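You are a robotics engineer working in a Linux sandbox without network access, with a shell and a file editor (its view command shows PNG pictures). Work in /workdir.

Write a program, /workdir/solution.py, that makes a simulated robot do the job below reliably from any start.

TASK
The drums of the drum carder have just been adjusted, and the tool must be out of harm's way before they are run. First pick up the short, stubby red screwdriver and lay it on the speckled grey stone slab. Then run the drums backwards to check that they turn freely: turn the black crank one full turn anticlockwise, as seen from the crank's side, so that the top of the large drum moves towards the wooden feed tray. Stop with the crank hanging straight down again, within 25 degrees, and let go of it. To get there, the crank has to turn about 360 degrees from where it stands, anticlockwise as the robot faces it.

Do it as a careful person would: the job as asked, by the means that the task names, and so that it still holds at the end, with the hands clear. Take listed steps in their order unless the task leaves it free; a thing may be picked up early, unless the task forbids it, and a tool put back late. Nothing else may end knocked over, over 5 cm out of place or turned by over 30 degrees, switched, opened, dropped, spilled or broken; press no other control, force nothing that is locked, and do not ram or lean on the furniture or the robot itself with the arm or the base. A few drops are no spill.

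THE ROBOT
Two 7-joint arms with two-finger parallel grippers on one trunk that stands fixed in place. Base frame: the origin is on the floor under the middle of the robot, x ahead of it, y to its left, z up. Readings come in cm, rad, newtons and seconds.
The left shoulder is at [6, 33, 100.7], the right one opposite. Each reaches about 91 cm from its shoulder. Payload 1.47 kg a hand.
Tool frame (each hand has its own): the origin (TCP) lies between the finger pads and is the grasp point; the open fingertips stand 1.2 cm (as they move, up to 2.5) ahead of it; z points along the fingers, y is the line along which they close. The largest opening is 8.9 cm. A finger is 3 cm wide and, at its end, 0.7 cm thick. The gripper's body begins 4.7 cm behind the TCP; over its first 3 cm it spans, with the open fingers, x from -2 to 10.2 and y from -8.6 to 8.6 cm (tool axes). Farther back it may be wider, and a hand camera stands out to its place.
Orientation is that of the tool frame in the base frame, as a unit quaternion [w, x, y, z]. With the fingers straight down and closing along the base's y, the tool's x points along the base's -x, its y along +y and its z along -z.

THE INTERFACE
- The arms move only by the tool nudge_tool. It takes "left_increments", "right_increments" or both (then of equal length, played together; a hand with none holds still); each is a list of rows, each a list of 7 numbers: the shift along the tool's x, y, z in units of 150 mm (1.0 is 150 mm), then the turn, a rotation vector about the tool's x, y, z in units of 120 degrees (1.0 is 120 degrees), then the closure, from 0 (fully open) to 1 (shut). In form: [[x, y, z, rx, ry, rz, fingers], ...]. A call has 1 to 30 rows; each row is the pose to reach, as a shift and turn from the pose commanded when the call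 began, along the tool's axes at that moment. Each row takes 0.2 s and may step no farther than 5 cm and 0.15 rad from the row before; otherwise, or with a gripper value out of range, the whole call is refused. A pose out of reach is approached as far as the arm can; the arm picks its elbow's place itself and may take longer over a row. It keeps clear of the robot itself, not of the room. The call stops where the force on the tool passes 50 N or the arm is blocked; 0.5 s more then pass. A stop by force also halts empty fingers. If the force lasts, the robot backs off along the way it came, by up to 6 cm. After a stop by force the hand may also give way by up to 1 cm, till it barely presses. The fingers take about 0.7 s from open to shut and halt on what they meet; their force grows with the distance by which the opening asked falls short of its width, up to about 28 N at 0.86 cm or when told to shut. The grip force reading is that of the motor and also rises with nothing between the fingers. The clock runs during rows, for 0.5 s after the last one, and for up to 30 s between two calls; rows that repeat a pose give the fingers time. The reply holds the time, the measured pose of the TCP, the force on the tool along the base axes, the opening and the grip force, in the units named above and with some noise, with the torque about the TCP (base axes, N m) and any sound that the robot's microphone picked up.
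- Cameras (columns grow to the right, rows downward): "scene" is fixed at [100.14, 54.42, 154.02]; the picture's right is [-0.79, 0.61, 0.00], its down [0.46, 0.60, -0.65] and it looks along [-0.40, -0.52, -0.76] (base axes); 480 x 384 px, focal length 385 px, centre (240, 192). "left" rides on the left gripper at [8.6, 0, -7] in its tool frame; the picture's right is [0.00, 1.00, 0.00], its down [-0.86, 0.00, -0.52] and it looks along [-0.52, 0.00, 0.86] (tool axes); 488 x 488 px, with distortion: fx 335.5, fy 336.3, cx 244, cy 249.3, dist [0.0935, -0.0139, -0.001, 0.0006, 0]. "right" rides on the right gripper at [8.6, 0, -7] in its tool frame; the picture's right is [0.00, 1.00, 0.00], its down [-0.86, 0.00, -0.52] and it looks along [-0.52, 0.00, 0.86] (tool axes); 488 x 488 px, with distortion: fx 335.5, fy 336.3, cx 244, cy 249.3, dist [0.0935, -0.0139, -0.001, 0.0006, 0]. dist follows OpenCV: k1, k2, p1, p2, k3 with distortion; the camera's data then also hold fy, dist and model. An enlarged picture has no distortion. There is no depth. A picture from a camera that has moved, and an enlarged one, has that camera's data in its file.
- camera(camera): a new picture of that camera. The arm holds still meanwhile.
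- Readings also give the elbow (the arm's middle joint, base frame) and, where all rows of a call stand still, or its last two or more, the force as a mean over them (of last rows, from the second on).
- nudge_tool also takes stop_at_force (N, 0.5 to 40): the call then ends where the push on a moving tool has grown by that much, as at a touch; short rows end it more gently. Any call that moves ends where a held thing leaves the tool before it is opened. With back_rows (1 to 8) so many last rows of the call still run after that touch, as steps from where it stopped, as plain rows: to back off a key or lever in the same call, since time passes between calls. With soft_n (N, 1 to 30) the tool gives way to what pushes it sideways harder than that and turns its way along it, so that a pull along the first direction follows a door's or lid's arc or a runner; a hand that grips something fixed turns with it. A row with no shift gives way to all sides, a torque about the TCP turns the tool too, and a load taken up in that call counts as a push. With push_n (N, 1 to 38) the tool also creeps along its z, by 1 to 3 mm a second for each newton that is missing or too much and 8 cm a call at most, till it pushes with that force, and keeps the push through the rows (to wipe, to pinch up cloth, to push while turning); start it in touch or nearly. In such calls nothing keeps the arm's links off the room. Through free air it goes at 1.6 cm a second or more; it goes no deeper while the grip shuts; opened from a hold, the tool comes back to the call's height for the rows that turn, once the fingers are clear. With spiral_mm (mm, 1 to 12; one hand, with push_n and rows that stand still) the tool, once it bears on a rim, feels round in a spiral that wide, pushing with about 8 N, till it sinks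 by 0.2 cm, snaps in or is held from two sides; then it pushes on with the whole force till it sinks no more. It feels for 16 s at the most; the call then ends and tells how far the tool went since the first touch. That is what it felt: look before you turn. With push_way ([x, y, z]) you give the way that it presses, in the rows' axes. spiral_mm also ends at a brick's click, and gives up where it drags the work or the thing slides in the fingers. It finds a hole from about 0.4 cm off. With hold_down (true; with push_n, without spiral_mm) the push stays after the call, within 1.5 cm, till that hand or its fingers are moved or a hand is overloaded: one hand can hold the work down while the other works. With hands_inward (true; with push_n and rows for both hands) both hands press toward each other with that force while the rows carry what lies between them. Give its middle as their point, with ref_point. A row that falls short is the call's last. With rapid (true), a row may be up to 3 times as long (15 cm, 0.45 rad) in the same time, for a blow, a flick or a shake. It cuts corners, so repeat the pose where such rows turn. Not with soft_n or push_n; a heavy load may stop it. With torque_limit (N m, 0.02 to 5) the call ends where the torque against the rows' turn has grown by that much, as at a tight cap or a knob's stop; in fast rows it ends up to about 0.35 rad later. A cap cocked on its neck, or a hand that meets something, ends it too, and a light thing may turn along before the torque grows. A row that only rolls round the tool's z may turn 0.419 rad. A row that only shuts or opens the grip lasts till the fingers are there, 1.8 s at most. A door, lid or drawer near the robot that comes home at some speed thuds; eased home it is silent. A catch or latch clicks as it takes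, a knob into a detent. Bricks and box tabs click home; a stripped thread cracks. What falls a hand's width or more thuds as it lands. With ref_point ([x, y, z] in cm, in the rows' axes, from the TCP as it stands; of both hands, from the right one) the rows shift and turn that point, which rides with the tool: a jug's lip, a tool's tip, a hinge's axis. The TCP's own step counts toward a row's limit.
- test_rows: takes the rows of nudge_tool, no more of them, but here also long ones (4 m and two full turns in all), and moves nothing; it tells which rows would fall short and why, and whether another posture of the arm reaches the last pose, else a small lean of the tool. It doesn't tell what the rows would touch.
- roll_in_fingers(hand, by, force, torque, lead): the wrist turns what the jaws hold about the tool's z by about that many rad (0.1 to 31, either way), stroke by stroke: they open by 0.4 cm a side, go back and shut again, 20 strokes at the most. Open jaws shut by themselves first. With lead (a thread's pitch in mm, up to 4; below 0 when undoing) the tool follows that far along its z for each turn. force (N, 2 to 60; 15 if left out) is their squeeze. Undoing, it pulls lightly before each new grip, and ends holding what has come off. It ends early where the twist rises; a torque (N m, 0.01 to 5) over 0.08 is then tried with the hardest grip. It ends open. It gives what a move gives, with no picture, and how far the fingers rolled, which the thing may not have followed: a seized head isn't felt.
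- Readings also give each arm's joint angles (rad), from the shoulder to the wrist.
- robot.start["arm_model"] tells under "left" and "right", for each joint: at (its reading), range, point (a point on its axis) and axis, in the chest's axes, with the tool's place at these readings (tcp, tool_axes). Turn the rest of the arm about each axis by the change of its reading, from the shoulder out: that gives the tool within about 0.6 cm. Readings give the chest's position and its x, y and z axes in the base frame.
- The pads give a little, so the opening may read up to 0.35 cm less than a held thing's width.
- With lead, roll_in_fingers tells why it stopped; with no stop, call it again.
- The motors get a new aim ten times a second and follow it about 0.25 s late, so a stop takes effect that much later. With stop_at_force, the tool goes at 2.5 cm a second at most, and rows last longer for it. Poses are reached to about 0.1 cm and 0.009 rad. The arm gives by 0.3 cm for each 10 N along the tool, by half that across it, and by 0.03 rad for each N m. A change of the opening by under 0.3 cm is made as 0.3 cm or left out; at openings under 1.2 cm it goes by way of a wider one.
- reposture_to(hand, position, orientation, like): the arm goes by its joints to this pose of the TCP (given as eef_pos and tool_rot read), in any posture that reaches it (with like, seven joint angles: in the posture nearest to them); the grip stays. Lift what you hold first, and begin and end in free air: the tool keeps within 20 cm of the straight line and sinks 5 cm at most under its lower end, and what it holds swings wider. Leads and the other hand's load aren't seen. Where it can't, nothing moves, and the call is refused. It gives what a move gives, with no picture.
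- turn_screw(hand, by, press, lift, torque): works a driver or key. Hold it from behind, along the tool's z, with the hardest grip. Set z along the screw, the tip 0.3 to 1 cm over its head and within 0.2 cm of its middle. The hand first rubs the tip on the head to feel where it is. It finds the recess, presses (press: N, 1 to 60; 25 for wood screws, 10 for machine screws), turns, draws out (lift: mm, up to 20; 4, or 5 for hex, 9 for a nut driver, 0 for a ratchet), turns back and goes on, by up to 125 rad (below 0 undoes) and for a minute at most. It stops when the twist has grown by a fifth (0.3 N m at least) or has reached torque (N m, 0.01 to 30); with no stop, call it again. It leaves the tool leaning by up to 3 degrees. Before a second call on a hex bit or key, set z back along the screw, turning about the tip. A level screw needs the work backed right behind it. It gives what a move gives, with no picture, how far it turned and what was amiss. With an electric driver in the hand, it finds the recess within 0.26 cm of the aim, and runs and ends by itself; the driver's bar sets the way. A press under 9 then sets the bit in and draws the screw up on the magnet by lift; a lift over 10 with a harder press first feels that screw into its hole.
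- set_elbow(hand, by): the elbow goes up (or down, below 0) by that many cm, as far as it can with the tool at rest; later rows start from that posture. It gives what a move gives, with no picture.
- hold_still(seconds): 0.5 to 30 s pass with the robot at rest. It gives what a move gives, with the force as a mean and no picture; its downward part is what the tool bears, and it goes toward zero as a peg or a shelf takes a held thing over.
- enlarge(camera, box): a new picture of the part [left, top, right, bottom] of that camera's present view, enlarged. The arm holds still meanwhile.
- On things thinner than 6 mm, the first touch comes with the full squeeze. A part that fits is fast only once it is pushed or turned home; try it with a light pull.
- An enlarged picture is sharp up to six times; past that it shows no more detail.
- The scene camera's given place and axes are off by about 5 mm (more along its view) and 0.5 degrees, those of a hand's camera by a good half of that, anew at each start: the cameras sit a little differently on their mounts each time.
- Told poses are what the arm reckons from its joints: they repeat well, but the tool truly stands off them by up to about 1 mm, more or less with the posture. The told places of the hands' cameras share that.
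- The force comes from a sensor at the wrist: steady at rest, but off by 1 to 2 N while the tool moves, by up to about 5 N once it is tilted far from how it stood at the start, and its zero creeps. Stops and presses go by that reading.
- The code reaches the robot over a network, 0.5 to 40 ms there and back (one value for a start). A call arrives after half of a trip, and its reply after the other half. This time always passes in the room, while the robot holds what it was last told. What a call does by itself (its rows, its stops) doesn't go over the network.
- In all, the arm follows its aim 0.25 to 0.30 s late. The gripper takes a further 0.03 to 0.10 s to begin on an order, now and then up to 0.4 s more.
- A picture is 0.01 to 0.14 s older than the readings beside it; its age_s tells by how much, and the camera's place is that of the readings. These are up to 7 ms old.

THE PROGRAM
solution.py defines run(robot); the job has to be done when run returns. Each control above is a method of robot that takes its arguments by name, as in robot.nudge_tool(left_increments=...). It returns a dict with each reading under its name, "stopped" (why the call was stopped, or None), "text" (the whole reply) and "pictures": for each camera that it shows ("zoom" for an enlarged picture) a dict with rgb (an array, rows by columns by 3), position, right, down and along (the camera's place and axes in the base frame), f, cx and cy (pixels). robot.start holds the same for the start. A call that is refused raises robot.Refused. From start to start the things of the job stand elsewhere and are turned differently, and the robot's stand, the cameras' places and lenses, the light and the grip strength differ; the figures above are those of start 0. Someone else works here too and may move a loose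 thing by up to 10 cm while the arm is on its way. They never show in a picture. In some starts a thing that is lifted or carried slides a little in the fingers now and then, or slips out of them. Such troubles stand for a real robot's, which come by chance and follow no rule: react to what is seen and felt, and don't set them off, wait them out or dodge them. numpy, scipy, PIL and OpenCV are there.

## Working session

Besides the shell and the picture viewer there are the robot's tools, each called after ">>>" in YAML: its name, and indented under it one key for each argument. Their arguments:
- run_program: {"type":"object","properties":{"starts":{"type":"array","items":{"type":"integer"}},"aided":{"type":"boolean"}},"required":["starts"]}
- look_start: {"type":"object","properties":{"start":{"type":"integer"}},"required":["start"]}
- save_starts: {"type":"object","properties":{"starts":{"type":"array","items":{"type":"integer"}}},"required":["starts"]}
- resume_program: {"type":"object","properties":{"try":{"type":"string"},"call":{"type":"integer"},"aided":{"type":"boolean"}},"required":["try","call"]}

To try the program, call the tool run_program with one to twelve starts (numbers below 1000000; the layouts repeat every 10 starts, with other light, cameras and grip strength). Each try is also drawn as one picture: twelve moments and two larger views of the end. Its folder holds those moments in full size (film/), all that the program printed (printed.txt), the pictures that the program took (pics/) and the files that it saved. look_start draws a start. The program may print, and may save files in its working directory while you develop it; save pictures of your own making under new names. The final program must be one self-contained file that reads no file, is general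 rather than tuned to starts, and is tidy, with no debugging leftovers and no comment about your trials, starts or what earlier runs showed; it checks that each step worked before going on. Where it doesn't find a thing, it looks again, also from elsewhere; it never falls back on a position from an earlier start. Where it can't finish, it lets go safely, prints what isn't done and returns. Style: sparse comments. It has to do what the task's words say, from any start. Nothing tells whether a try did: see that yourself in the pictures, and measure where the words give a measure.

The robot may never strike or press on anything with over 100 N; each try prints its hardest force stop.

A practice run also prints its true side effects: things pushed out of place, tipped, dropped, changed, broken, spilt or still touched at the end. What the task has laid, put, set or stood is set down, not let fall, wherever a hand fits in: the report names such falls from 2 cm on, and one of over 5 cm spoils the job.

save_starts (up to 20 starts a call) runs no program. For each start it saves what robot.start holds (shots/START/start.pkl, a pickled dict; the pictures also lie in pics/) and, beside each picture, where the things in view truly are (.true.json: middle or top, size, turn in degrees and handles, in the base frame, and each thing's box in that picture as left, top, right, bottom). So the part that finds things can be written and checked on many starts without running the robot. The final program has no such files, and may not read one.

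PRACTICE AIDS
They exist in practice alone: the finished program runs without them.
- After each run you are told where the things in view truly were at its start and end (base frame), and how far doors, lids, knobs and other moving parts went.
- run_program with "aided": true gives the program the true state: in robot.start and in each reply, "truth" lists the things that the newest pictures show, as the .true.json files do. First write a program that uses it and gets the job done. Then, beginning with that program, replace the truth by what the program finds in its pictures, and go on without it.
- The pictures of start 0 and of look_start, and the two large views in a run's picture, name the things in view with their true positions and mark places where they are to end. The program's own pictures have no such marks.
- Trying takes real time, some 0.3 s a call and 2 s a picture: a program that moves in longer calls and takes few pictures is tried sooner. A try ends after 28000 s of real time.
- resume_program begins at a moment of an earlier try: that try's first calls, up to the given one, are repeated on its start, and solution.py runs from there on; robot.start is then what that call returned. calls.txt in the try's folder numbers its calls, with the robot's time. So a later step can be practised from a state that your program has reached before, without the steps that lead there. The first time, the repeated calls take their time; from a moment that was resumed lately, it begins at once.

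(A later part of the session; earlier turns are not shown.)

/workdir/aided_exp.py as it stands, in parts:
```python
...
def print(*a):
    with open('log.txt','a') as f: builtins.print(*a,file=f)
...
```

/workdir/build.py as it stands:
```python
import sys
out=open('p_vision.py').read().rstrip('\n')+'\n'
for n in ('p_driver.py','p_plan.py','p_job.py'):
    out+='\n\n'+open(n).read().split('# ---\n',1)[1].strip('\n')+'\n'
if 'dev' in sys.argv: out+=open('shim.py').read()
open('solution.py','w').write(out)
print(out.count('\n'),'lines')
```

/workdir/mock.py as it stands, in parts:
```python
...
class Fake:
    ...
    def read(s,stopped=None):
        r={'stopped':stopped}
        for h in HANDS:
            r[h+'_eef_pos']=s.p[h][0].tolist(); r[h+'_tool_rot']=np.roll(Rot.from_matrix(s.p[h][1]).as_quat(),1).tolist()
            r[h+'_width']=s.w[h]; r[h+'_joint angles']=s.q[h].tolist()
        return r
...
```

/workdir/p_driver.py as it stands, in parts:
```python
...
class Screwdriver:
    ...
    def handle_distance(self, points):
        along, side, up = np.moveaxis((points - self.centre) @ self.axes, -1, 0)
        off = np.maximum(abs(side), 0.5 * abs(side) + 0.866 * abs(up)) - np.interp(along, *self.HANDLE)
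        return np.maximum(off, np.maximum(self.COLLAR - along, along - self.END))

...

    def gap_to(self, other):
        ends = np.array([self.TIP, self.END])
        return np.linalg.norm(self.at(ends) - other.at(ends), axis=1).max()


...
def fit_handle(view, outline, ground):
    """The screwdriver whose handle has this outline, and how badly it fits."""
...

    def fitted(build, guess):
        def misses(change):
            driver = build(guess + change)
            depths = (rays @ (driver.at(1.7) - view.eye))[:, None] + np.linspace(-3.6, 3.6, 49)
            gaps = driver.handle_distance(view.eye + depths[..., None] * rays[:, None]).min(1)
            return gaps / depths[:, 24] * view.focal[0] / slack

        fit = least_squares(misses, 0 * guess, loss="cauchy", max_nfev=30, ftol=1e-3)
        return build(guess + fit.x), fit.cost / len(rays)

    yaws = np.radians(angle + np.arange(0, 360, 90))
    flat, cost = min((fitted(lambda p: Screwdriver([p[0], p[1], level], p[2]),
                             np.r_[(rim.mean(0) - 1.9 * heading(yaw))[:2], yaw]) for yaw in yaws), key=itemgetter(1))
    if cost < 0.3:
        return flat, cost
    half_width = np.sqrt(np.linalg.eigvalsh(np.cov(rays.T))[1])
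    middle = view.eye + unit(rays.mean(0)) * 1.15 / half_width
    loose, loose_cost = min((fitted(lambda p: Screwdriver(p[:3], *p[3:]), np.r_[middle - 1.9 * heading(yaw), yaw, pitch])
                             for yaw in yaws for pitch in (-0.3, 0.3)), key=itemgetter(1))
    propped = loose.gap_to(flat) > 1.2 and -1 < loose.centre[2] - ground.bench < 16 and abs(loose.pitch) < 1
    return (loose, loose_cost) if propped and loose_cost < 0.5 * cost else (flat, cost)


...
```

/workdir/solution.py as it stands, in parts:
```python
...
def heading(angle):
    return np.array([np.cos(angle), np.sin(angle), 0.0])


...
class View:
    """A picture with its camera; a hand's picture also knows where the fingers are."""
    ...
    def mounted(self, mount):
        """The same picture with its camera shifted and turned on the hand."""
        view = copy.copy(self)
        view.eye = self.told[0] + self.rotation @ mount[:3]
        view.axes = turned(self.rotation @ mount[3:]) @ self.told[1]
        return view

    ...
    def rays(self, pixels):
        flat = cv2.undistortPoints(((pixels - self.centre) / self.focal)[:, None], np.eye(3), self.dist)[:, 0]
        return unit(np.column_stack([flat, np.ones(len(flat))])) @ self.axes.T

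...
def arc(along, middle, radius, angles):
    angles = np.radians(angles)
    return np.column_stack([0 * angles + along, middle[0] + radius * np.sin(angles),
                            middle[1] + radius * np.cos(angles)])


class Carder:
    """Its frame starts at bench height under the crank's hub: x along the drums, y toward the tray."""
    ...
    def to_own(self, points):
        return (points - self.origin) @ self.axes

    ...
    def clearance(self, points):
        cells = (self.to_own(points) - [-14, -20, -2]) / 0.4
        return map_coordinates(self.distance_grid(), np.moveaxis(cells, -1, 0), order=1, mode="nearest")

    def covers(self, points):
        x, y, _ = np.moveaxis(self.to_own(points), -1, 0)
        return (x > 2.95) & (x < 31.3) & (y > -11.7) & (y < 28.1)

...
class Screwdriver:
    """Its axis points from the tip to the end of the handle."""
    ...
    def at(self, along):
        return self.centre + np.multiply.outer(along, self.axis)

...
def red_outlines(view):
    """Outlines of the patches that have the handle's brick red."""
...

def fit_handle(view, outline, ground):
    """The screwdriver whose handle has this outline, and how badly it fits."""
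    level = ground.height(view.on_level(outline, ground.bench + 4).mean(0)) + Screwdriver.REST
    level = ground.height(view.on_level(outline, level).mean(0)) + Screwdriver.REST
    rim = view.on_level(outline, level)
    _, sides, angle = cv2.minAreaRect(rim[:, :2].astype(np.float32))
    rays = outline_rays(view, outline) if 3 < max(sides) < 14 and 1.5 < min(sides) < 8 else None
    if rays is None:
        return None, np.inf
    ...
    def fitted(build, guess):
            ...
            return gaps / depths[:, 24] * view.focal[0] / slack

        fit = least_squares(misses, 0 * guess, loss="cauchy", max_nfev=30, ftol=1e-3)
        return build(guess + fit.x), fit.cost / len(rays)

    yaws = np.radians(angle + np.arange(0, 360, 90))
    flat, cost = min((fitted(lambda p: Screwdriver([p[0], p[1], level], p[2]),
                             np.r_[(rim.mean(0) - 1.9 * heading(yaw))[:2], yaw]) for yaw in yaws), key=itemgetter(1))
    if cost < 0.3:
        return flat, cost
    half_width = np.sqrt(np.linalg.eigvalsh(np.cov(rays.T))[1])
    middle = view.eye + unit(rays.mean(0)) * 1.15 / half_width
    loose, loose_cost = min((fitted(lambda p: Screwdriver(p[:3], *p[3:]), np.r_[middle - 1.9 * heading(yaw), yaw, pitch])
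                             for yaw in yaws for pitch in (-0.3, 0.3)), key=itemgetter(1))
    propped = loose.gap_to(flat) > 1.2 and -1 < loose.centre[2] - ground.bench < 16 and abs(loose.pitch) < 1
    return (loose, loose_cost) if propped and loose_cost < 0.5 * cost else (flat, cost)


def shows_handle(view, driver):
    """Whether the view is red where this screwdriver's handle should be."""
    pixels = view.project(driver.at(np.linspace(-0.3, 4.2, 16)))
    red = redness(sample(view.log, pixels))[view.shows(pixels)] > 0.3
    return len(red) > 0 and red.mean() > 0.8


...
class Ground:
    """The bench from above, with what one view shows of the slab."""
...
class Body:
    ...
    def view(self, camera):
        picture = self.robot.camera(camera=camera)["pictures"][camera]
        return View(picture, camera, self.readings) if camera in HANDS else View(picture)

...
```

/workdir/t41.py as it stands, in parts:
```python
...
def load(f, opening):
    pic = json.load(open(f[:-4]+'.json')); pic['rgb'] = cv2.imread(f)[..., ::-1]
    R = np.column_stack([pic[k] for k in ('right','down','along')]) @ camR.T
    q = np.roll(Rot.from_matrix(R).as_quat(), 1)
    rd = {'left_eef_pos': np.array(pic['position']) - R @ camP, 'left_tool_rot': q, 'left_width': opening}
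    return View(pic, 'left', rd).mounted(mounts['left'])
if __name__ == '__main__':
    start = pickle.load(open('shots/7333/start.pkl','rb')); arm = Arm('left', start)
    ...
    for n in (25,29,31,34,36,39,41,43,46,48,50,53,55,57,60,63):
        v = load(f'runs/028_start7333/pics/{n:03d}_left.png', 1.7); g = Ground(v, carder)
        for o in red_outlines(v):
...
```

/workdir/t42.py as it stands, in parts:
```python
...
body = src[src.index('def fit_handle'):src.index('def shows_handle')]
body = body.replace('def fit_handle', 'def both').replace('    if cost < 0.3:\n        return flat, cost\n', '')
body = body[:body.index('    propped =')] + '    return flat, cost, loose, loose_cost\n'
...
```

View /workdir/v/s23.png

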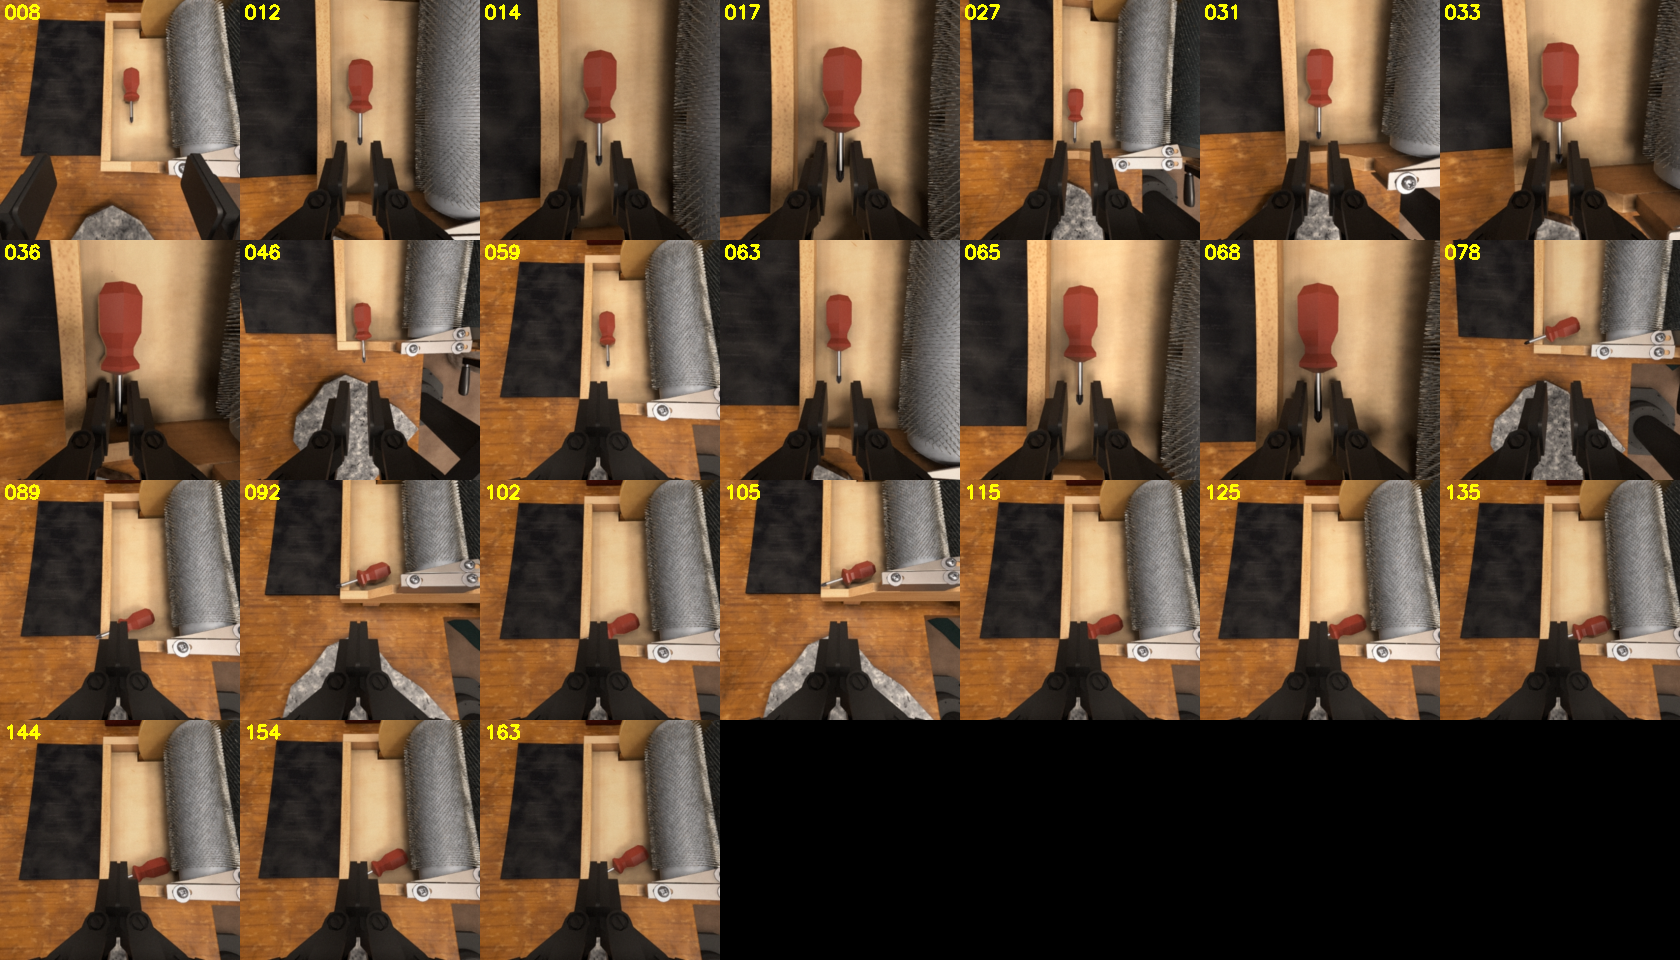

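```bash
cd /workdir && python3 build.py && cat > t43.py <<'E'
import pickle, glob, sys, numpy as np, re
from multiprocessing import Pool
import solution as S
from solution import *
import t41
src = open('solution.py').read()
body = src[src.index('def fit_handle'):src.index('def shows_handle')]
body = body.replace('def fit_handle', 'def both')
body = body[:body.index('    if cost < 0.3:')] + '''
    def prop(p):
        return Screwdriver([p[0], p[1], level + 3.95 * np.sin(p[3]) - 1.33 * (1 - np.cos(p[3]))], p[2], -p[3])
    if ground.carder.clearance(flat.at(np.linspace(flat.TIP, flat.END, 20))).min() > 0: return None, None
    return flat, cost, [fitted(prop, np.r_[flat.centre[:2], flat.yaw, t]) for t in (0.12, 0.4)]
'''
exec(body, S.__dict__)
def show(name, v, carder, T):
    g = Ground(v, carder); out = []
    for o in red_outlines(v):
        r = S.both(v, o, g)
        if r[0] is None or np.linalg.norm(r[0].centre - T['centre']) > 6: continue
        flat, c, ps = r
        st = np.linspace(-4.85, 4.66, 40)
        s = f"{name} true {carder.to_own(np.array(T['centre']))} t{T['tilt']} y{T['yaw']:.0f} top {T.get('foot_top_z')} flat c{c:.2f} e{np.linalg.norm(flat.centre - T['centre']):.2f}"
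        for d, k in ps:
            s += f" | {d.centre - T['centre']} p{np.degrees(-d.pitch):.0f} c{k:.2f} cl{(carder.clearance(d.at(st[:16])) - 0.3).min():.2f}"
        out.append(s)
    return out
def one(f):
    d = pickle.load(open(f, 'rb'))
    if d.get('cam') != 'left' or not d.get('truth') or d.get('place') is None or not d.get('mounts'): return []
    T = [t for t in d['truth'] if 'stubby' in t['name']]
    if not T or 0.3 < d['last']['left_width'] < 0.95: return []
    carder = Carder(d['place'])
    if carder.to_own(np.array(T[0]['centre']))[0] > 9.3 or not carder.covers(np.array(T[0]['centre'])): return []
    return show(f[5:-4].replace('_start','_'), View(d['pic'], 'left', d['last']).mounted(d['mounts']['left']), carder, T[0])
if __name__ == '__main__':
    np.set_printoptions(precision=1, suppress=True)
    cv2.setNumThreads(1)
    for l in sum(Pool().map(one, sorted(glob.glob('runs/0[23]*/v*.pkl')), 4), []): print(re.sub(' +', ' ', l))
    for n in (25,31,34,41,50,55,60):
        for l in show(n, t41.load(f'runs/028_start7333/pics/{n:03d}_left.png', 1.7), t41.carder, dict(centre=[74.2,5.3,87.6], tilt=22, yaw=135)): print(re.sub(' +', ' ', l))
E
OMP_NUM_THREADS=1 timeout 560 python3 t43.py
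```

```text
1252 lines
020_15/v05 true [ 6.5 24.8 6.5] t60 y91 top [83.9, 89.0] flat c0.16 e0.57 | [ 0. -0.1 -0.1] p7 c0.08 cl-0.11 | [ 0. -0.1 -0. ] p8 c0.08 cl-0.01
020_15/v06 true [ 6.5 24.8 6.5] t60 y91 top [83.9, 89.0] flat c0.30 e0.56 | [ 0. -0. 0.1] p10 c0.11 cl0.15 | [ 0. -0.1 0.5] p16 c0.10 cl0.66
020_15/v07 true [ 6.5 24.8 6.5] t60 y91 top [83.9, 89.0] flat c0.43 e0.57 | [ 0.1 -0.1 0. ] p8 c0.31 cl0.00 | [ 0.1 -0.1 0.1] p10 c0.32 cl0.20
020_15/v08 true [ 6.5 24.8 6.5] t60 y91 top [83.9, 89.0] flat c0.55 e0.58 | [ 0.1 -0. -0. ] p8 c0.48 cl-0.02 | [ 0.1 -0. -0. ] p8 c0.48 cl-0.02
020_15/v09 true [ 6.2 24.6 6.5] t60 y90 top [83.9, 89.1] flat c0.22 e0.56 | [0. 0. 0.3] p13 c0.10 cl0.34 | [0. 0. 0.4] p15 c0.09 cl0.40
020_15/v10 true [ 6.2 24.6 6.5] t60 y90 top [83.9, 89.1] flat c0.26 e0.59 | [0. 0. 0.2] p11 c0.10 cl0.15 | [-0. 0. 0.4] p15 c0.10 cl0.42
020_15/v11 true [ 6.2 24.6 6.5] t60 y90 top [83.9, 89.1] flat c0.49 e0.61 | [0. 0. 0.] p9 c0.36 cl0.02 | [0. 0. 0.1] p9 c0.36 cl0.02
020_15/v12 true [ 6.2 24.6 6.5] t60 y90 top [83.9, 89.1] flat c0.46 e0.62 | [0. 0.1 0. ] p9 c0.41 cl-0.02 | [0. 0.1 0. ] p9 c0.41 cl-0.04
020_15/v13 true [ 6.2 24.5 6.5] t60 y79 top [83.9, 89.1] flat c0.21 e0.57 | [-0. 0. 0.3] p13 c0.09 cl0.37 | [-0. 0. 0.5] p16 c0.08 cl0.58
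020_15/v14 true [ 6.9 23.8 6.4] t6 y77 top [84.6, 88.3] flat c0.05 e0.47 | [ 0. -0.1 -0. ] p7 c0.04 cl-0.05 | [-0. -0.2 0.9] p21 c0.04 cl1.16
020_15/v15 true [ 6.9 23.8 6.4] t6 y77 top [84.6, 88.3] flat c0.25 e0.47 | [ 0. -0. 0.2] p10 c0.08 cl0.28 | [ 0. -0. 0.6] p16 c0.09 cl0.80
020_15/v16 true [ 6.9 23.8 6.4] t6 y77 top [84.6, 88.3] flat c0.30 e0.47 | [ 0. -0. 0.2] p9 c0.14 cl0.23 | [ 0. -0. 0.2] p10 c0.14 cl0.31
020_15/v17 true [ 6.9 23.8 6.4] t6 y77 top [84.6, 88.3] flat c0.23 e0.47 | [0. 0. 0.2] p11 c0.09 cl0.36 | [ 0. -0. 0.6] p16 c0.09 cl0.85
020_15/v18 true [ 6.9 23.8 6.4] t6 y77 top [84.6, 88.3] flat c0.22 e0.46 | [ 0. -0. 0.2] p10 c0.07 cl0.33 | [ 0. -0. 0.5] p15 c0.08 cl0.73
020_15/v19 true [ 6.9 23.8 6.4] t6 y77 top [84.6, 88.3] flat c0.32 e0.49 | [ 0. -0. 0.3] p11 c0.13 cl0.38 | [ 0. -0. 0.3] p11 c0.13 cl0.40
020_15/v20 true [ 6.9 23.8 6.4] t6 y77 top [84.6, 88.3] flat c0.47 e0.47 | [ 0.1 -0. 0.4] p13 c0.40 cl0.58 | [ 0. -0.1 0.7] p19 c0.41 cl1.08
020_17/v05 true [ 6.1 24.5 6.6] t7 y99 top [84.6, 88.5] flat c0.11 e0.66 | [ 0. -0.2 -0.2] p6 c0.07 cl-0.23 | [ 0. -0.2 0.2] p12 c0.10 cl0.26
020_17/v06 true [ 6.1 24.5 6.6] t7 y99 top [84.6, 88.5] flat c0.27 e0.63 | [ 0. -0.2 0.2] p12 c0.09 cl0.27 | [ 0. -0.2 0.2] p13 c0.09 cl0.33
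020_17/v07 true [ 6.1 24.5 6.6] t7 y99 top [84.6, 88.5] flat c0.32 e0.63 | [ 0. -0.1 0. ] p10 c0.21 cl0.04 | [ 0. -0.2 0.4] p16 c0.26 cl0.55
020_17/v08 true [ 6.1 24.5 6.6] t7 y99 top [84.6, 88.5] flat c0.63 e0.63 | [ 0. 0. -0.2] p6 c0.63 cl-0.30 | [ 0. 0. -0.2] p6 c0.63 cl-0.31
031_7333/v01 true [ 5.4 24.8 7.4] t22 y135 top [84.6, 90.6] flat c0.21 e1.49 | [-0. 0.1 -1.6] p-1 c0.20 cl-0.89 | [-0.1 -0.1 -0.1] p23 c0.16 cl0.97
031_7333/v02 true [ 5.8 25. 6.6] t8 y133 top [84.6, 88.6] flat c0.04 e0.66 | [-0.1 -0.1 -0.2] p7 c0.02 cl-0.26 | [ 0. -0.2 0.6] p19 c0.02 cl0.68
031_7333/v11 true [ 8.5 23.9 6.4] t6 y134 top [84.6, 88.2] flat c0.13 e0.46 | [-0.1 -0. 0. ] p7 c0.07 cl0.03 | [-0.1 -0.1 0.5] p14 c0.09 cl0.73
031_7333/v16 true [ 7.2 24.3 6.5] t7 y131 top [84.6, 88.4] flat c0.10 e0.55 | [-0.1 -0. -0. ] p8 c0.05 cl-0.05 | [-0.1 -0.1 0.4] p14 c0.09 cl0.48
032_23/v09 true [ 5.7 23.8 6.6] t9 y136 top [84.6, 88.7] flat c0.18 e0.74 | [-0.1 0.1 -0.3] p6 c0.16 cl-0.38 | [0. 0.1 0.4] p18 c0.20 cl0.54
032_23/v14 true [ 6.3 25.1 6.6] t60 y68 top [83.9, 89.2] flat c0.11 e0.72 | [ 0. 0.1 -0.2] p7 c0.08 cl-0.19 | [-0. 0.1 -0. ] p10 c0.09 cl0.09
032_23/v17 true [ 6.7 24.3 6.5] t7 y68 top [84.6, 88.4] flat c0.37 e0.66 | [ 0.1 0.1 -0.3] p5 c0.38 cl-0.32 | [-0.1 0.2 0.2] p13 c0.40 cl0.47
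032_23/v20 true [ 6.6 23.5 6.5] t60 y67 top [83.9, 89.0] flat c0.40 e0.66 | [ 0.1 0. -0.2] p7 c0.42 cl-0.03 | [-0. 0.1 0.1] p12 c0.44 cl0.48
032_23/v21 true [ 6.4 23. 6.4] t120 y65 top [83.9, 88.9] flat c0.04 e0.52 | [ 0. -0. -0.1] p7 c0.02 cl-0.02 | [-0.1 -0.1 0.6] p17 c0.02 cl0.84
032_23/v22 true [ 6.4 22.5 6.4] t175 y66 top [84.6, 88.2] flat c0.05 e0.52 | [-0. 0. -0.] p8 c0.05 cl0.15 | [-0.1 -0. 0.5] p16 c0.07 cl0.75
032_23/v23 true [ 6.2 22. 6.3] t166 y64 top [84.4, 88.2] flat c0.19 e0.45 | [0.1 0.1 0.1] p7 c0.22 cl0.06 | [0. 0.1 0.6] p16 c0.28 cl0.69
032_23/v24 true [ 6.3 22. 5.9] t180 y63 top [84.6, 87.3] flat c0.06 e0.18 | [-0. 0.2 0.4] p7 c0.07 cl0.03 | [-0.1 0.2 0.9] p14 c0.12 cl0.61
032_25/v08 true [ 5.7 26. 7.8] t51 y76 top [84.1, 91.3] flat c0.46 e1.86 | [-0.2 -0. -0.6] p19 c0.29 cl0.70 | [-0.2 -0. -0.6] p20 c0.29 cl0.78
032_25/v11 true [ 6. 25.9 7.9] t63 y76 top [84.0, 91.6] flat c0.49 e2.01 | [ 0.3 -0.1 -1.4] p8 c0.49 cl-0.24 | [ 0. -0.1 -0.5] p23 c0.35 cl0.99
032_25/v14 true [ 6. 25.9 7.9] t63 y77 top [84.0, 91.6] flat c0.49 e2.01 | [ 0.4 -0.1 -1.4] p8 c0.48 cl-0.22 | [ 0.1 -0.1 -0.5] p23 c0.36 cl0.99
032_25/v17 true [ 6. 25.9 7.8] t63 y78 top [84.0, 91.5] flat c0.51 e1.91 | [ 0.3 -0.1 -1.3] p8 c0.50 cl-0.18 | [ 0. -0.1 -0.4] p23 c0.37 cl0.97
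032_25/v20 true [ 6. 25.8 7.8] t63 y78 top [84.0, 91.5] flat c0.50 e1.89 | [ 0.3 -0. -1.3] p9 c0.48 cl-0.17 | [ 0. -0.1 -0.5] p22 c0.38 cl0.91
032_25/v23 true [ 6. 25.7 7.8] t63 y78 top [84.0, 91.5] flat c0.49 e1.91 | [ 0.3 -0.1 -1.3] p8 c0.47 cl-0.18 | [ 0.1 -0.1 -0.5] p22 c0.36 cl0.92
032_25/v26 true [ 5.8 25.2 7.6] t62 y82 top [84.0, 91.0] flat c0.48 e1.71 | [ 0.3 -0.1 -1.1] p9 c0.45 cl-0.07 | [ 0.1 -0.1 -0.4] p20 c0.36 cl0.73
032_25/v27 true [ 6.3 24.8 6.6] t60 y80 top [83.9, 89.1] flat c0.06 e0.69 | [ 0.1 -0.1 -0.2] p7 c0.04 cl-0.14 | [-0. -0.3 0.8] p24 c0.05 cl1.13
032_25/v28 true [ 6.3 24.8 6.6] t60 y80 top [83.9, 89.1] flat c0.27 e0.67 | [ 0. -0. 0.1] p11 c0.10 cl0.26 | [ 0. -0.1 0.4] p17 c0.10 cl0.69
032_25/v29 true [ 6.3 24.8 6.6] t60 y80 top [83.9, 89.1] flat c0.28 e0.71 | [ 0. 0. -0.] p9 c0.14 cl0.07 | [ 0. 0. -0.1] p9 c0.14 cl0.04
032_25/v30 true [ 6.3 24.8 6.6] t60 y80 top [83.9, 89.1] flat c0.81 e0.69 | [ 0. -0. 0.3] p15 c0.61 cl0.58 | [ 0. -0. 0.5] p17 c0.62 cl0.70
032_26/v05 true [ 5.8 25.4 7.5] t62 y62 top [84.0, 91.1] flat c0.34 e1.60 | [-0. -0.2 -0.3] p20 c0.16 cl0.78 | [-0. -0.2 -0.2] p22 c0.16 cl0.88
032_26/v06 true [ 5.8 25.4 7.5] t62 y62 top [84.0, 91.1] flat c0.44 e1.63 | [ 0.1 -0. -0.4] p19 c0.17 cl0.71 | [ 0. -0.1 0. ] p26 c0.13 cl1.21
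032_26/v07 true [ 5.8 25.4 7.5] t62 y62 top [84.0, 91.1] flat c0.61 e1.61 | [ 0. -0.1 -0.2] p22 c0.22 cl0.94 | [ 0. -0.1 -0.1] p25 c0.21 cl1.11
032_26/v08 true [ 5.8 25.4 7.5] t62 y62 top [84.0, 91.1] flat c0.68 e1.61 | [-0. -0.1 0. ] p27 c0.18 cl1.26 | [-0. -0.1 0. ] p27 c0.18 cl1.25
032_26/v09 true [ 5.8 24.9 6.6] t8 y118 top [84.6, 88.6] flat c0.28 e0.75 | [ 0.2 0. -0.2] p7 c0.25 cl-0.22 | [ 0.1 -0. 0.2] p14 c0.29 cl0.30
25 true [ 5.3 24.9 7.6] t22 y135 top None flat c0.53 e1.64 | [-0.1 -0.1 -0.4] p20 c0.24 cl0.78 | [-0.1 -0.1 -0.3] p21 c0.24 cl0.80
31 true [ 5.3 24.9 7.6] t22 y135 top None flat c0.43 e1.64 | [-0. -0. -0.3] p22 c0.19 cl0.91 | [-0. -0. -0.2] p22 c0.19 cl0.92
34 true [ 5.3 24.9 7.6] t22 y135 top None flat c0.43 e1.65 | [-0.2 0.1 -1.1] p8 c0.38 cl-0.22 | [-0.1 -0. -0.2] p23 c0.19 cl0.95
41 true [ 5.3 24.9 7.6] t22 y135 top None flat c0.49 e1.64 | [-0.1 0. -0.3] p22 c0.22 cl0.89 | [-0. -0.1 0. ] p27 c0.19 cl1.30
50 true [ 5.3 24.9 7.6] t22 y135 top None flat c0.39 e1.65 | [-0.2 0.1 -1.2] p7 c0.33 cl-0.29 | [-0. -0.1 -0.2] p22 c0.17 cl0.92
55 true [ 5.3 24.9 7.6] t22 y135 top None flat c0.35 e1.64 | [-0. -0.1 -0.3] p20 c0.14 cl0.78 | [-0. -0.1 -0.3] p21 c0.14 cl0.80
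60 true [ 5.3 24.9 7.6] t22 y135 top None flat c0.34 e1.66 | [-0.3 -0.1 -1.2] p6 c0.32 cl-0.36 | [-0.1 -0.1 -0.3] p22 c0.22 cl0.89
```

```bash
cd /workdir && awk '/view 17 /,/view 25 /' runs/032_start23/log.txt | sed 's/TRUE granit.*//; s/ q \[[^]]*\]//' | grep -v "^fit_handle  -> (None\|lift" | cut -c1-150 | sed -n 1,34p; grep -n cam runs/032_start23/calls.txt | tail -14 | tr '\n' ' '; python3 - <<'E'
import glob,cv2,numpy as np
fs=sorted(glob.glob('/workdir/runs/032_start23/film/*'));print(fs)
E
```

```text
view 17 left TRUE stubby [74.9, 4.1, 86.5] yaw 68.0 tilt 7 
fit_handle  -> (D[[75.13  4.12 85.88] own [ 6.81 24.5   5.93] yaw 244.6 pitch 0.0], 0.37)
plan_grasp  -> None
plan_drag  -> DR[left way [ 8.47 -1.    0.  ] z [ 0.5   0.08 -0.86] at [ 7.71 22.59 10.21] sc 5.9]
   133.4 l n8 [73.32  3.62 96.87] err 0.07 w 0.0 F [-0.1, -0.1, -0.2]  
   136.4 l n12 [74.42  2.13 91.36] err 0.09 w 0.0 F [0.0, -0.1, 0.0] 4 
   138.3 l n8 [74.42  2.13 89.56] err 0.92 w 0.0 F [-0.1, -0.1, 0.3] 3 stopped in row 7 (left hand): the force on the tool changed by as much as was a
   141.1 l n11 [77.11 -1.21 90.48] err 2.18 w 0.0 F [1.3, 0.7, 2.3]  
   142.4 l n4 [77.14 -1.19 89.3 ] err 0.18 w 0.0 F [-0.1, 0.0, -0.4]  
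   143.8 l n4 [76.01  0.22 94.84] err 0.04 w 0.0 F [0.1, -0.1, -0.3]  
draw_out  -> [80.43 -2.56 85.88]
   146.0 l n8 [ 72.98   6.97 100.95] err 0.05 w 0.0 F [0.2, -0.1, -0.4]  
view 18 left TRUE stubby [74.3, 3.6, 86.5] yaw 67.0 tilt 60 
view 19 scene TRUE stubby [74.3, 3.6, 86.5] yaw 67.0 tilt 60 
red_spots  -> ([71.96  1.39 85.88])
   147.2 l n3 [ 66.76  13.17 100.95] err 0.08 w 0.0 F [-0.1, -0.1, -0.3]  
view 20 left TRUE stubby [74.3, 3.6, 86.5] yaw 67.0 tilt 60 
fit_handle  -> (D[[74.51  3.52 85.88] own [ 6.79 23.63  5.93] yaw 244.2 pitch 0.0], 0.40)
plan_grasp  -> None
plan_drag  -> DR[left way [ 8.42 -0.13  0.  ] z [ 0.56 -0.09 -0.83] at [ 7.41 22.55 10.11] sc 5.8]
   153.7 l n8 [73.49  4.87 96.44] err 0.14 w 0.0 F [-0.3, -0.2, -0.4]  
   156.8 l n12 [74.18  2.31 91.26] err 0.09 w 0.0 F [-0.1, -0.2, -0.4] 4 
   158.8 l n8 [74.18  2.31 89.46] err 0.91 w 0.0 F [-0.1, 0.1, 0.4] 3 stopped in row 7 (left hand): the force on the tool changed by as much as was as
   161.5 l n11 [77.1  -0.72 90.37] err 2.47 w 0.0 F [0.2, -0.2, -0.2]  
   162.9 l n4 [77.05 -0.64 88.9 ] err 0.10 w 0.0 F [0.0, -0.2, -0.5]  
   164.0 l n3 [76.45  1.86 94.27] err 0.16 w 0.0 F [-0.2, -0.1, -0.7]  
draw_out  -> [80.38 -2.51 85.88]
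   166.4 l n8 [ 72.94   7.02 100.95] err 0.14 w 0.0 F [0.2, -0.3, -0.3]  
view 21 left TRUE stubby [73.8, 3.4, 86.4] yaw 65.0 tilt 120 
fit_handle  -> (D[[73.83  3.34 85.88] own [ 6.44 23.02  5.93] yaw 244.8 pitch 0.0], 0.04)
plan_grasp  -> None
plan_drag  -> DR[left way [8.78 0.48 0.  ] z [ 0.52  0.02 -0.86] at [ 6.98 22.17 10.04] sc 5.8]
   173.6 l n13 [72.09  4.76 96.27] err 0.10 w 0.0 F [0.0, -0.4, -0.4]  
   176.5 l n12 [73.61  2.35 91.19] err 0.15 w 0.0 F [0.0, -0.1, 0.0] 4 
53:53 93.1 s camera 61:61 105.3 s camera 70:70 125.5 s camera 71:71 125.5 s camera 73:73 126.8 s camera 81:81 146.0 s camera 82:82 146.0 s camera 84:84 147.2 s camera 92:92 166.4 s camera 100:100 187.3 s camera 108:108 207.6 s camera 116:116 226.4 s camera 124:124 247.2 s camera 132:132 267.2 s camera ['/workdir/runs/032_start23/film/00_0s.png', '/workdir/runs/032_start23/film/01_21s.png', '/workdir/runs/032_start23/film/02_37s.png', '/workdir/runs/032_start23/film/03_53s.png', '/workdir/runs/032_start23/film/04_70s.png', '/workdir/runs/032_start23/film/05_93s.png', '/workdir/runs/032_start23/film/06_121s.png', '/workdir/runs/032_start23/film/07_141s.png', '/workdir/runs/032_start23/film/08_163s.png', '/workdir/runs/032_start23/film/09_194s.png', '/workdir/runs/032_start23/film/10_233s.png', '/workdir/runs/032_start23/film/11_274s.png']
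```

```bash
cd /workdir && ls shots | tr '\n' ' ' | cut -c1-500; python3 - <<'E'
s=open('p_driver.py').read()
old=s[s.index("    def fitted(build, guess):"):s.index("    half_width = np.sqrt(")]
new='''    def fitted(build, guess, leaning=False):
        def misses(change):
            driver = build(guess + change)
            depths = (rays @ (driver.at(1.7) - view.eye))[:, None] + np.linspace(-3.6, 3.6, 49)
            gaps = driver.handle_distance(view.eye + depths[..., None] * rays[:, None]).min(1)
            off_wall = [driver.clearance(ground.carder) / 0.25] * (len(rays) // 8) if leaning else []
            return np.r_[gaps / depths[:, 24] * view.focal[0] / slack, off_wall]

        fit = least_squares(misses, 0 * guess, loss="cauchy", max_nfev=30, ftol=1e-3)
        return build(guess + fit.x), fit.cost / len(rays)

    def resting(p, rise=0.0):
        """With the end of its handle on the ground and its tip raised by that angle."""
        return Screwdriver([p[0], p[1], level + 3.95 * np.sin(rise) + Screwdriver.REST * (np.cos(rise) - 1)], p[2], -rise)

    yaws = np.radians(angle + np.arange(0, 360, 90))
    flat, cost = min((fitted(resting, np.r_[(rim.mean(0) - 1.9 * heading(yaw))[:2], yaw]) for yaw in yaws),
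                     key=itemgetter(1))
    if ground.carder.clearance(flat.at(np.linspace(flat.TIP, flat.COLLAR, 9))).min() < -0.25:
        flat, cost = min((fitted(lambda p: resting(p, p[3]), np.r_[flat.centre[:2], flat.yaw, rise], leaning=True)
                          for rise in (0.13, 0.42)), key=itemgetter(1))
    if cost < 0.3:
        return flat, cost
'''
s=s.replace(old,new)
old='''    def gap_to(self, other):'''
new='''    def clearance(self, carder):
        """How far its shaft and collar are from touching the carder."""
        collar = self.at(-0.4) + arc(0, (0, 0), 1.35, np.arange(90, 271, 30)) @ self.axes.T
        return min(carder.clearance(self.at(np.linspace(self.TIP, self.COLLAR, 12))).min() - 0.3, carder.clearance(collar).min())

    def gap_to(self, other):'''
s=s.replace(old,new)
open('p_driver.py','w').write(s)
E
python3 build.py; cat > t44.py <<'E'
import pickle, glob, sys, numpy as np, re
from multiprocessing import Pool
from solution import *
import t41
def show(name, v, carder, T):
    g = Ground(v, carder); out = []
    for o in red_outlines(v):
        d, c = fit_handle(v, o, g)
        if d is None or np.linalg.norm(d.centre - T['centre']) > 6: continue
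        tz = T['centre'][2] - 80
        out.append(f"{name} z{tz:.1f}: {d.centre - T['centre']} p{np.degrees(-d.pitch):.0f} c{c:.2f}")
    return out
def one(f):
    d = pickle.load(open(f, 'rb'))
    if d.get('cam') != 'left' or not d.get('truth') or d.get('place') is None or not d.get('mounts'): return []
    T = [t for t in d['truth'] if 'stubby' in t['name']]
    if not T or 0.3 < d['last']['left_width'] < 0.95: return []
    carder = Carder(d['place'])
    if carder.to_own(np.array(T[0]['centre']))[0] > 9.3 or not carder.covers(np.array(T[0]['centre'])): return []
    return show(f[5:-4].replace('_start','_'), View(d['pic'], 'left', d['last']).mounted(d['mounts']['left']), carder, T[0])
if __name__ == '__main__':
    np.set_printoptions(precision=1, suppress=True)
    cv2.setNumThreads(1)
    L = sum(Pool().map(one, sorted(glob.glob('runs/0[23]*/v*.pkl')), 4), [])
    for n in (25,29,31,34,41,50,55,60,63):
        L += show(n, t41.load(f'runs/028_start7333/pics/{n:03d}_left.png', 1.7), t41.carder, dict(centre=[74.2,5.3,87.6], tilt=22, yaw=135))
    print(re.sub(' +', ' ', ' | '.join(L)))
E
OMP_NUM_THREADS=1 timeout 560 python3 t44.py
```

```text
0 1 10 11 114 12 13 14 15 16 17 18 19 2 20 206 21 22 23 24 25 26 27 28 29 3 30 31 32 33 34 35 36 37 38 39 4 40 41 42 43 44 45 46 47 48 49 5 50 51 52 53 54 55 56 57 58 59 6 60 61 62 63 64 65 66 67 68 69 7 70 71 72 73 7333 74 75 76 77 78 79 8 80 81 82 83 84 85 86 87 88 89 9 90 91 92 93 94 95 96 97 98 99 
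1265 lines
020_15/v05 z6.5: [ 0. -0.1 0. ] p8 c0.08 | 020_15/v06 z6.5: [ 0. -0.1 0.3] p12 c0.17 | 020_15/v07 z6.5: [ 0.1 -0.1 0. ] p8 c0.31 | 020_15/v08 z6.5: [ 0.1 -0. 0. ] p8 c0.48 | 020_15/v09 z6.5: [0. 0.1 0. ] p9 c0.12 | 020_15/v10 z6.5: [0. 0. 0.1] p9 c0.11 | 020_15/v11 z6.5: [0. 0. 0.] p9 c0.36 | 020_15/v12 z6.5: [0. 0.1 0. ] p9 c0.41 | 020_15/v13 z6.5: [-0. 0.1 0. ] p9 c0.11 | 020_15/v14 z6.4: [ 0. -0.1 0. ] p7 c0.04 | 020_15/v15 z6.4: [0. 0. 0.] p7 c0.09 | 020_15/v16 z6.4: [0. 0. 0.] p7 c0.15 | 020_15/v17 z6.4: [0. 0. 0.1] p8 c0.10 | 020_15/v18 z6.4: [ 0. -0. 0.] p7 c0.09 | 020_15/v19 z6.4: [0.1 0. 0.1] p8 c0.15 | 020_15/v20 z6.4: [ 0.1 -0.1 0. ] p7 c0.42 | 020_17/v05 z6.5: [ 0. -0.2 -0. ] p9 c0.08 | 020_17/v06 z6.5: [ 0. -0.1 0. ] p9 c0.11 | 020_17/v07 z6.5: [ 0. -0.1 -0. ] p9 c0.21 | 020_17/v08 z6.5: [-0. -0.1 -0. ] p9 c0.63 | 031_7333/v01 z7.6: [-0.1 -0.1 -0.1] p23 c0.16 | 031_7333/v02 z6.6: [-0. -0.1 0. ] p10 c0.02 | 031_7333/v11 z6.4: [-0.1 -0. 0. ] p7 c0.07 | 031_7333/v16 z6.5: [-0.1 -0. 0. ] p8 c0.05 | 032_23/v09 z6.6: [-0.1 0.1 -0.1] p9 c0.17 | 032_23/v14 z6.6: [ 0. 0.1 -0.1] p9 c0.09 | 032_23/v17 z6.5: [ 0. 0.2 -0.1] p8 c0.38 | 032_23/v20 z6.5: [ 0. 0. -0.1] p7 c0.42 | 032_23/v21 z6.4: [ 0. -0. -0.1] p7 c0.02 | 032_23/v22 z6.4: [-0. 0. -0.1] p7 c0.05 | 032_23/v23 z6.3: [ 0.2 0. -0.4] p0 c0.19 | 032_23/v24 z5.9: [-0. 0.2 -0. ] p0 c0.06 | 032_23/v25 z5.9: [ 0. -0.1 -0. ] p0 c0.04 | 032_23/v26 z5.9: [-0. 0. -0.] p0 c0.07 | 032_25/v08 z7.7: [-0.2 -0. -0.4] p23 c0.31 | 032_25/v11 z7.8: [ 0. -0.1 -0.5] p24 c0.36 | 032_25/v14 z7.8: [ 0.1 -0.1 -0.5] p24 c0.36 | 032_25/v17 z7.7: [ 0. -0.1 -0.4] p24 c0.38 | 032_25/v20 z7.7: [ 0. -0.1 -0.4] p24 c0.39 | 032_25/v23 z7.7: [ 0.1 -0.1 -0.5] p22 c0.38 | 032_25/v26 z7.5: [ 0.1 -0.1 -0.5] p17 c0.37 | 032_25/v27 z6.5: [ 0.1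 -0.1 -0.1] p9 c0.04 | 032_25/v28 z6.5: [ 0. -0. -0.] p9 c0.12 | 032_25/v29 z6.5: [ 0. 0. -0.1] p9 c0.14 | 032_25/v30 z6.5: [0. 0. 0.1] p11 c0.67 | 032_26/v05 z7.5: [-0. -0.2 -0.4] p18 c0.18 | 032_26/v06 z7.5: [ 0.1 -0.1 -0.2] p23 c0.17 | 032_26/v07 z7.5: [ 0. -0. -0.2] p22 c0.24 | 032_26/v08 z7.5: [ 0.1 -0. -0.2] p23 c0.21 | 032_26/v09 z6.6: [ 0.1 0. -0. ] p10 c0.26 | 25 z7.6: [-0.1 -0.1 -0.4] p20 c0.24 | 29 z7.6: [-0. -0.1 -0.2] p22 c0.20 | 31 z7.6: [-0. -0. -0.3] p22 c0.19 | 34 z7.6: [-0.1 -0.1 -0.2] p22 c0.20 | 41 z7.6: [-0. -0.1 0. ] p27 c0.19 | 50 z7.6: [-0. -0.1 -0.2] p22 c0.18 | 55 z7.6: [-0. -0.1 -0.3] p20 c0.14 | 60 z7.6: [-0.1 -0.1 -0.3] p22 c0.22 | 63 z7.6: [-0.1 -0.1 -0.3] p21 c0.24
```

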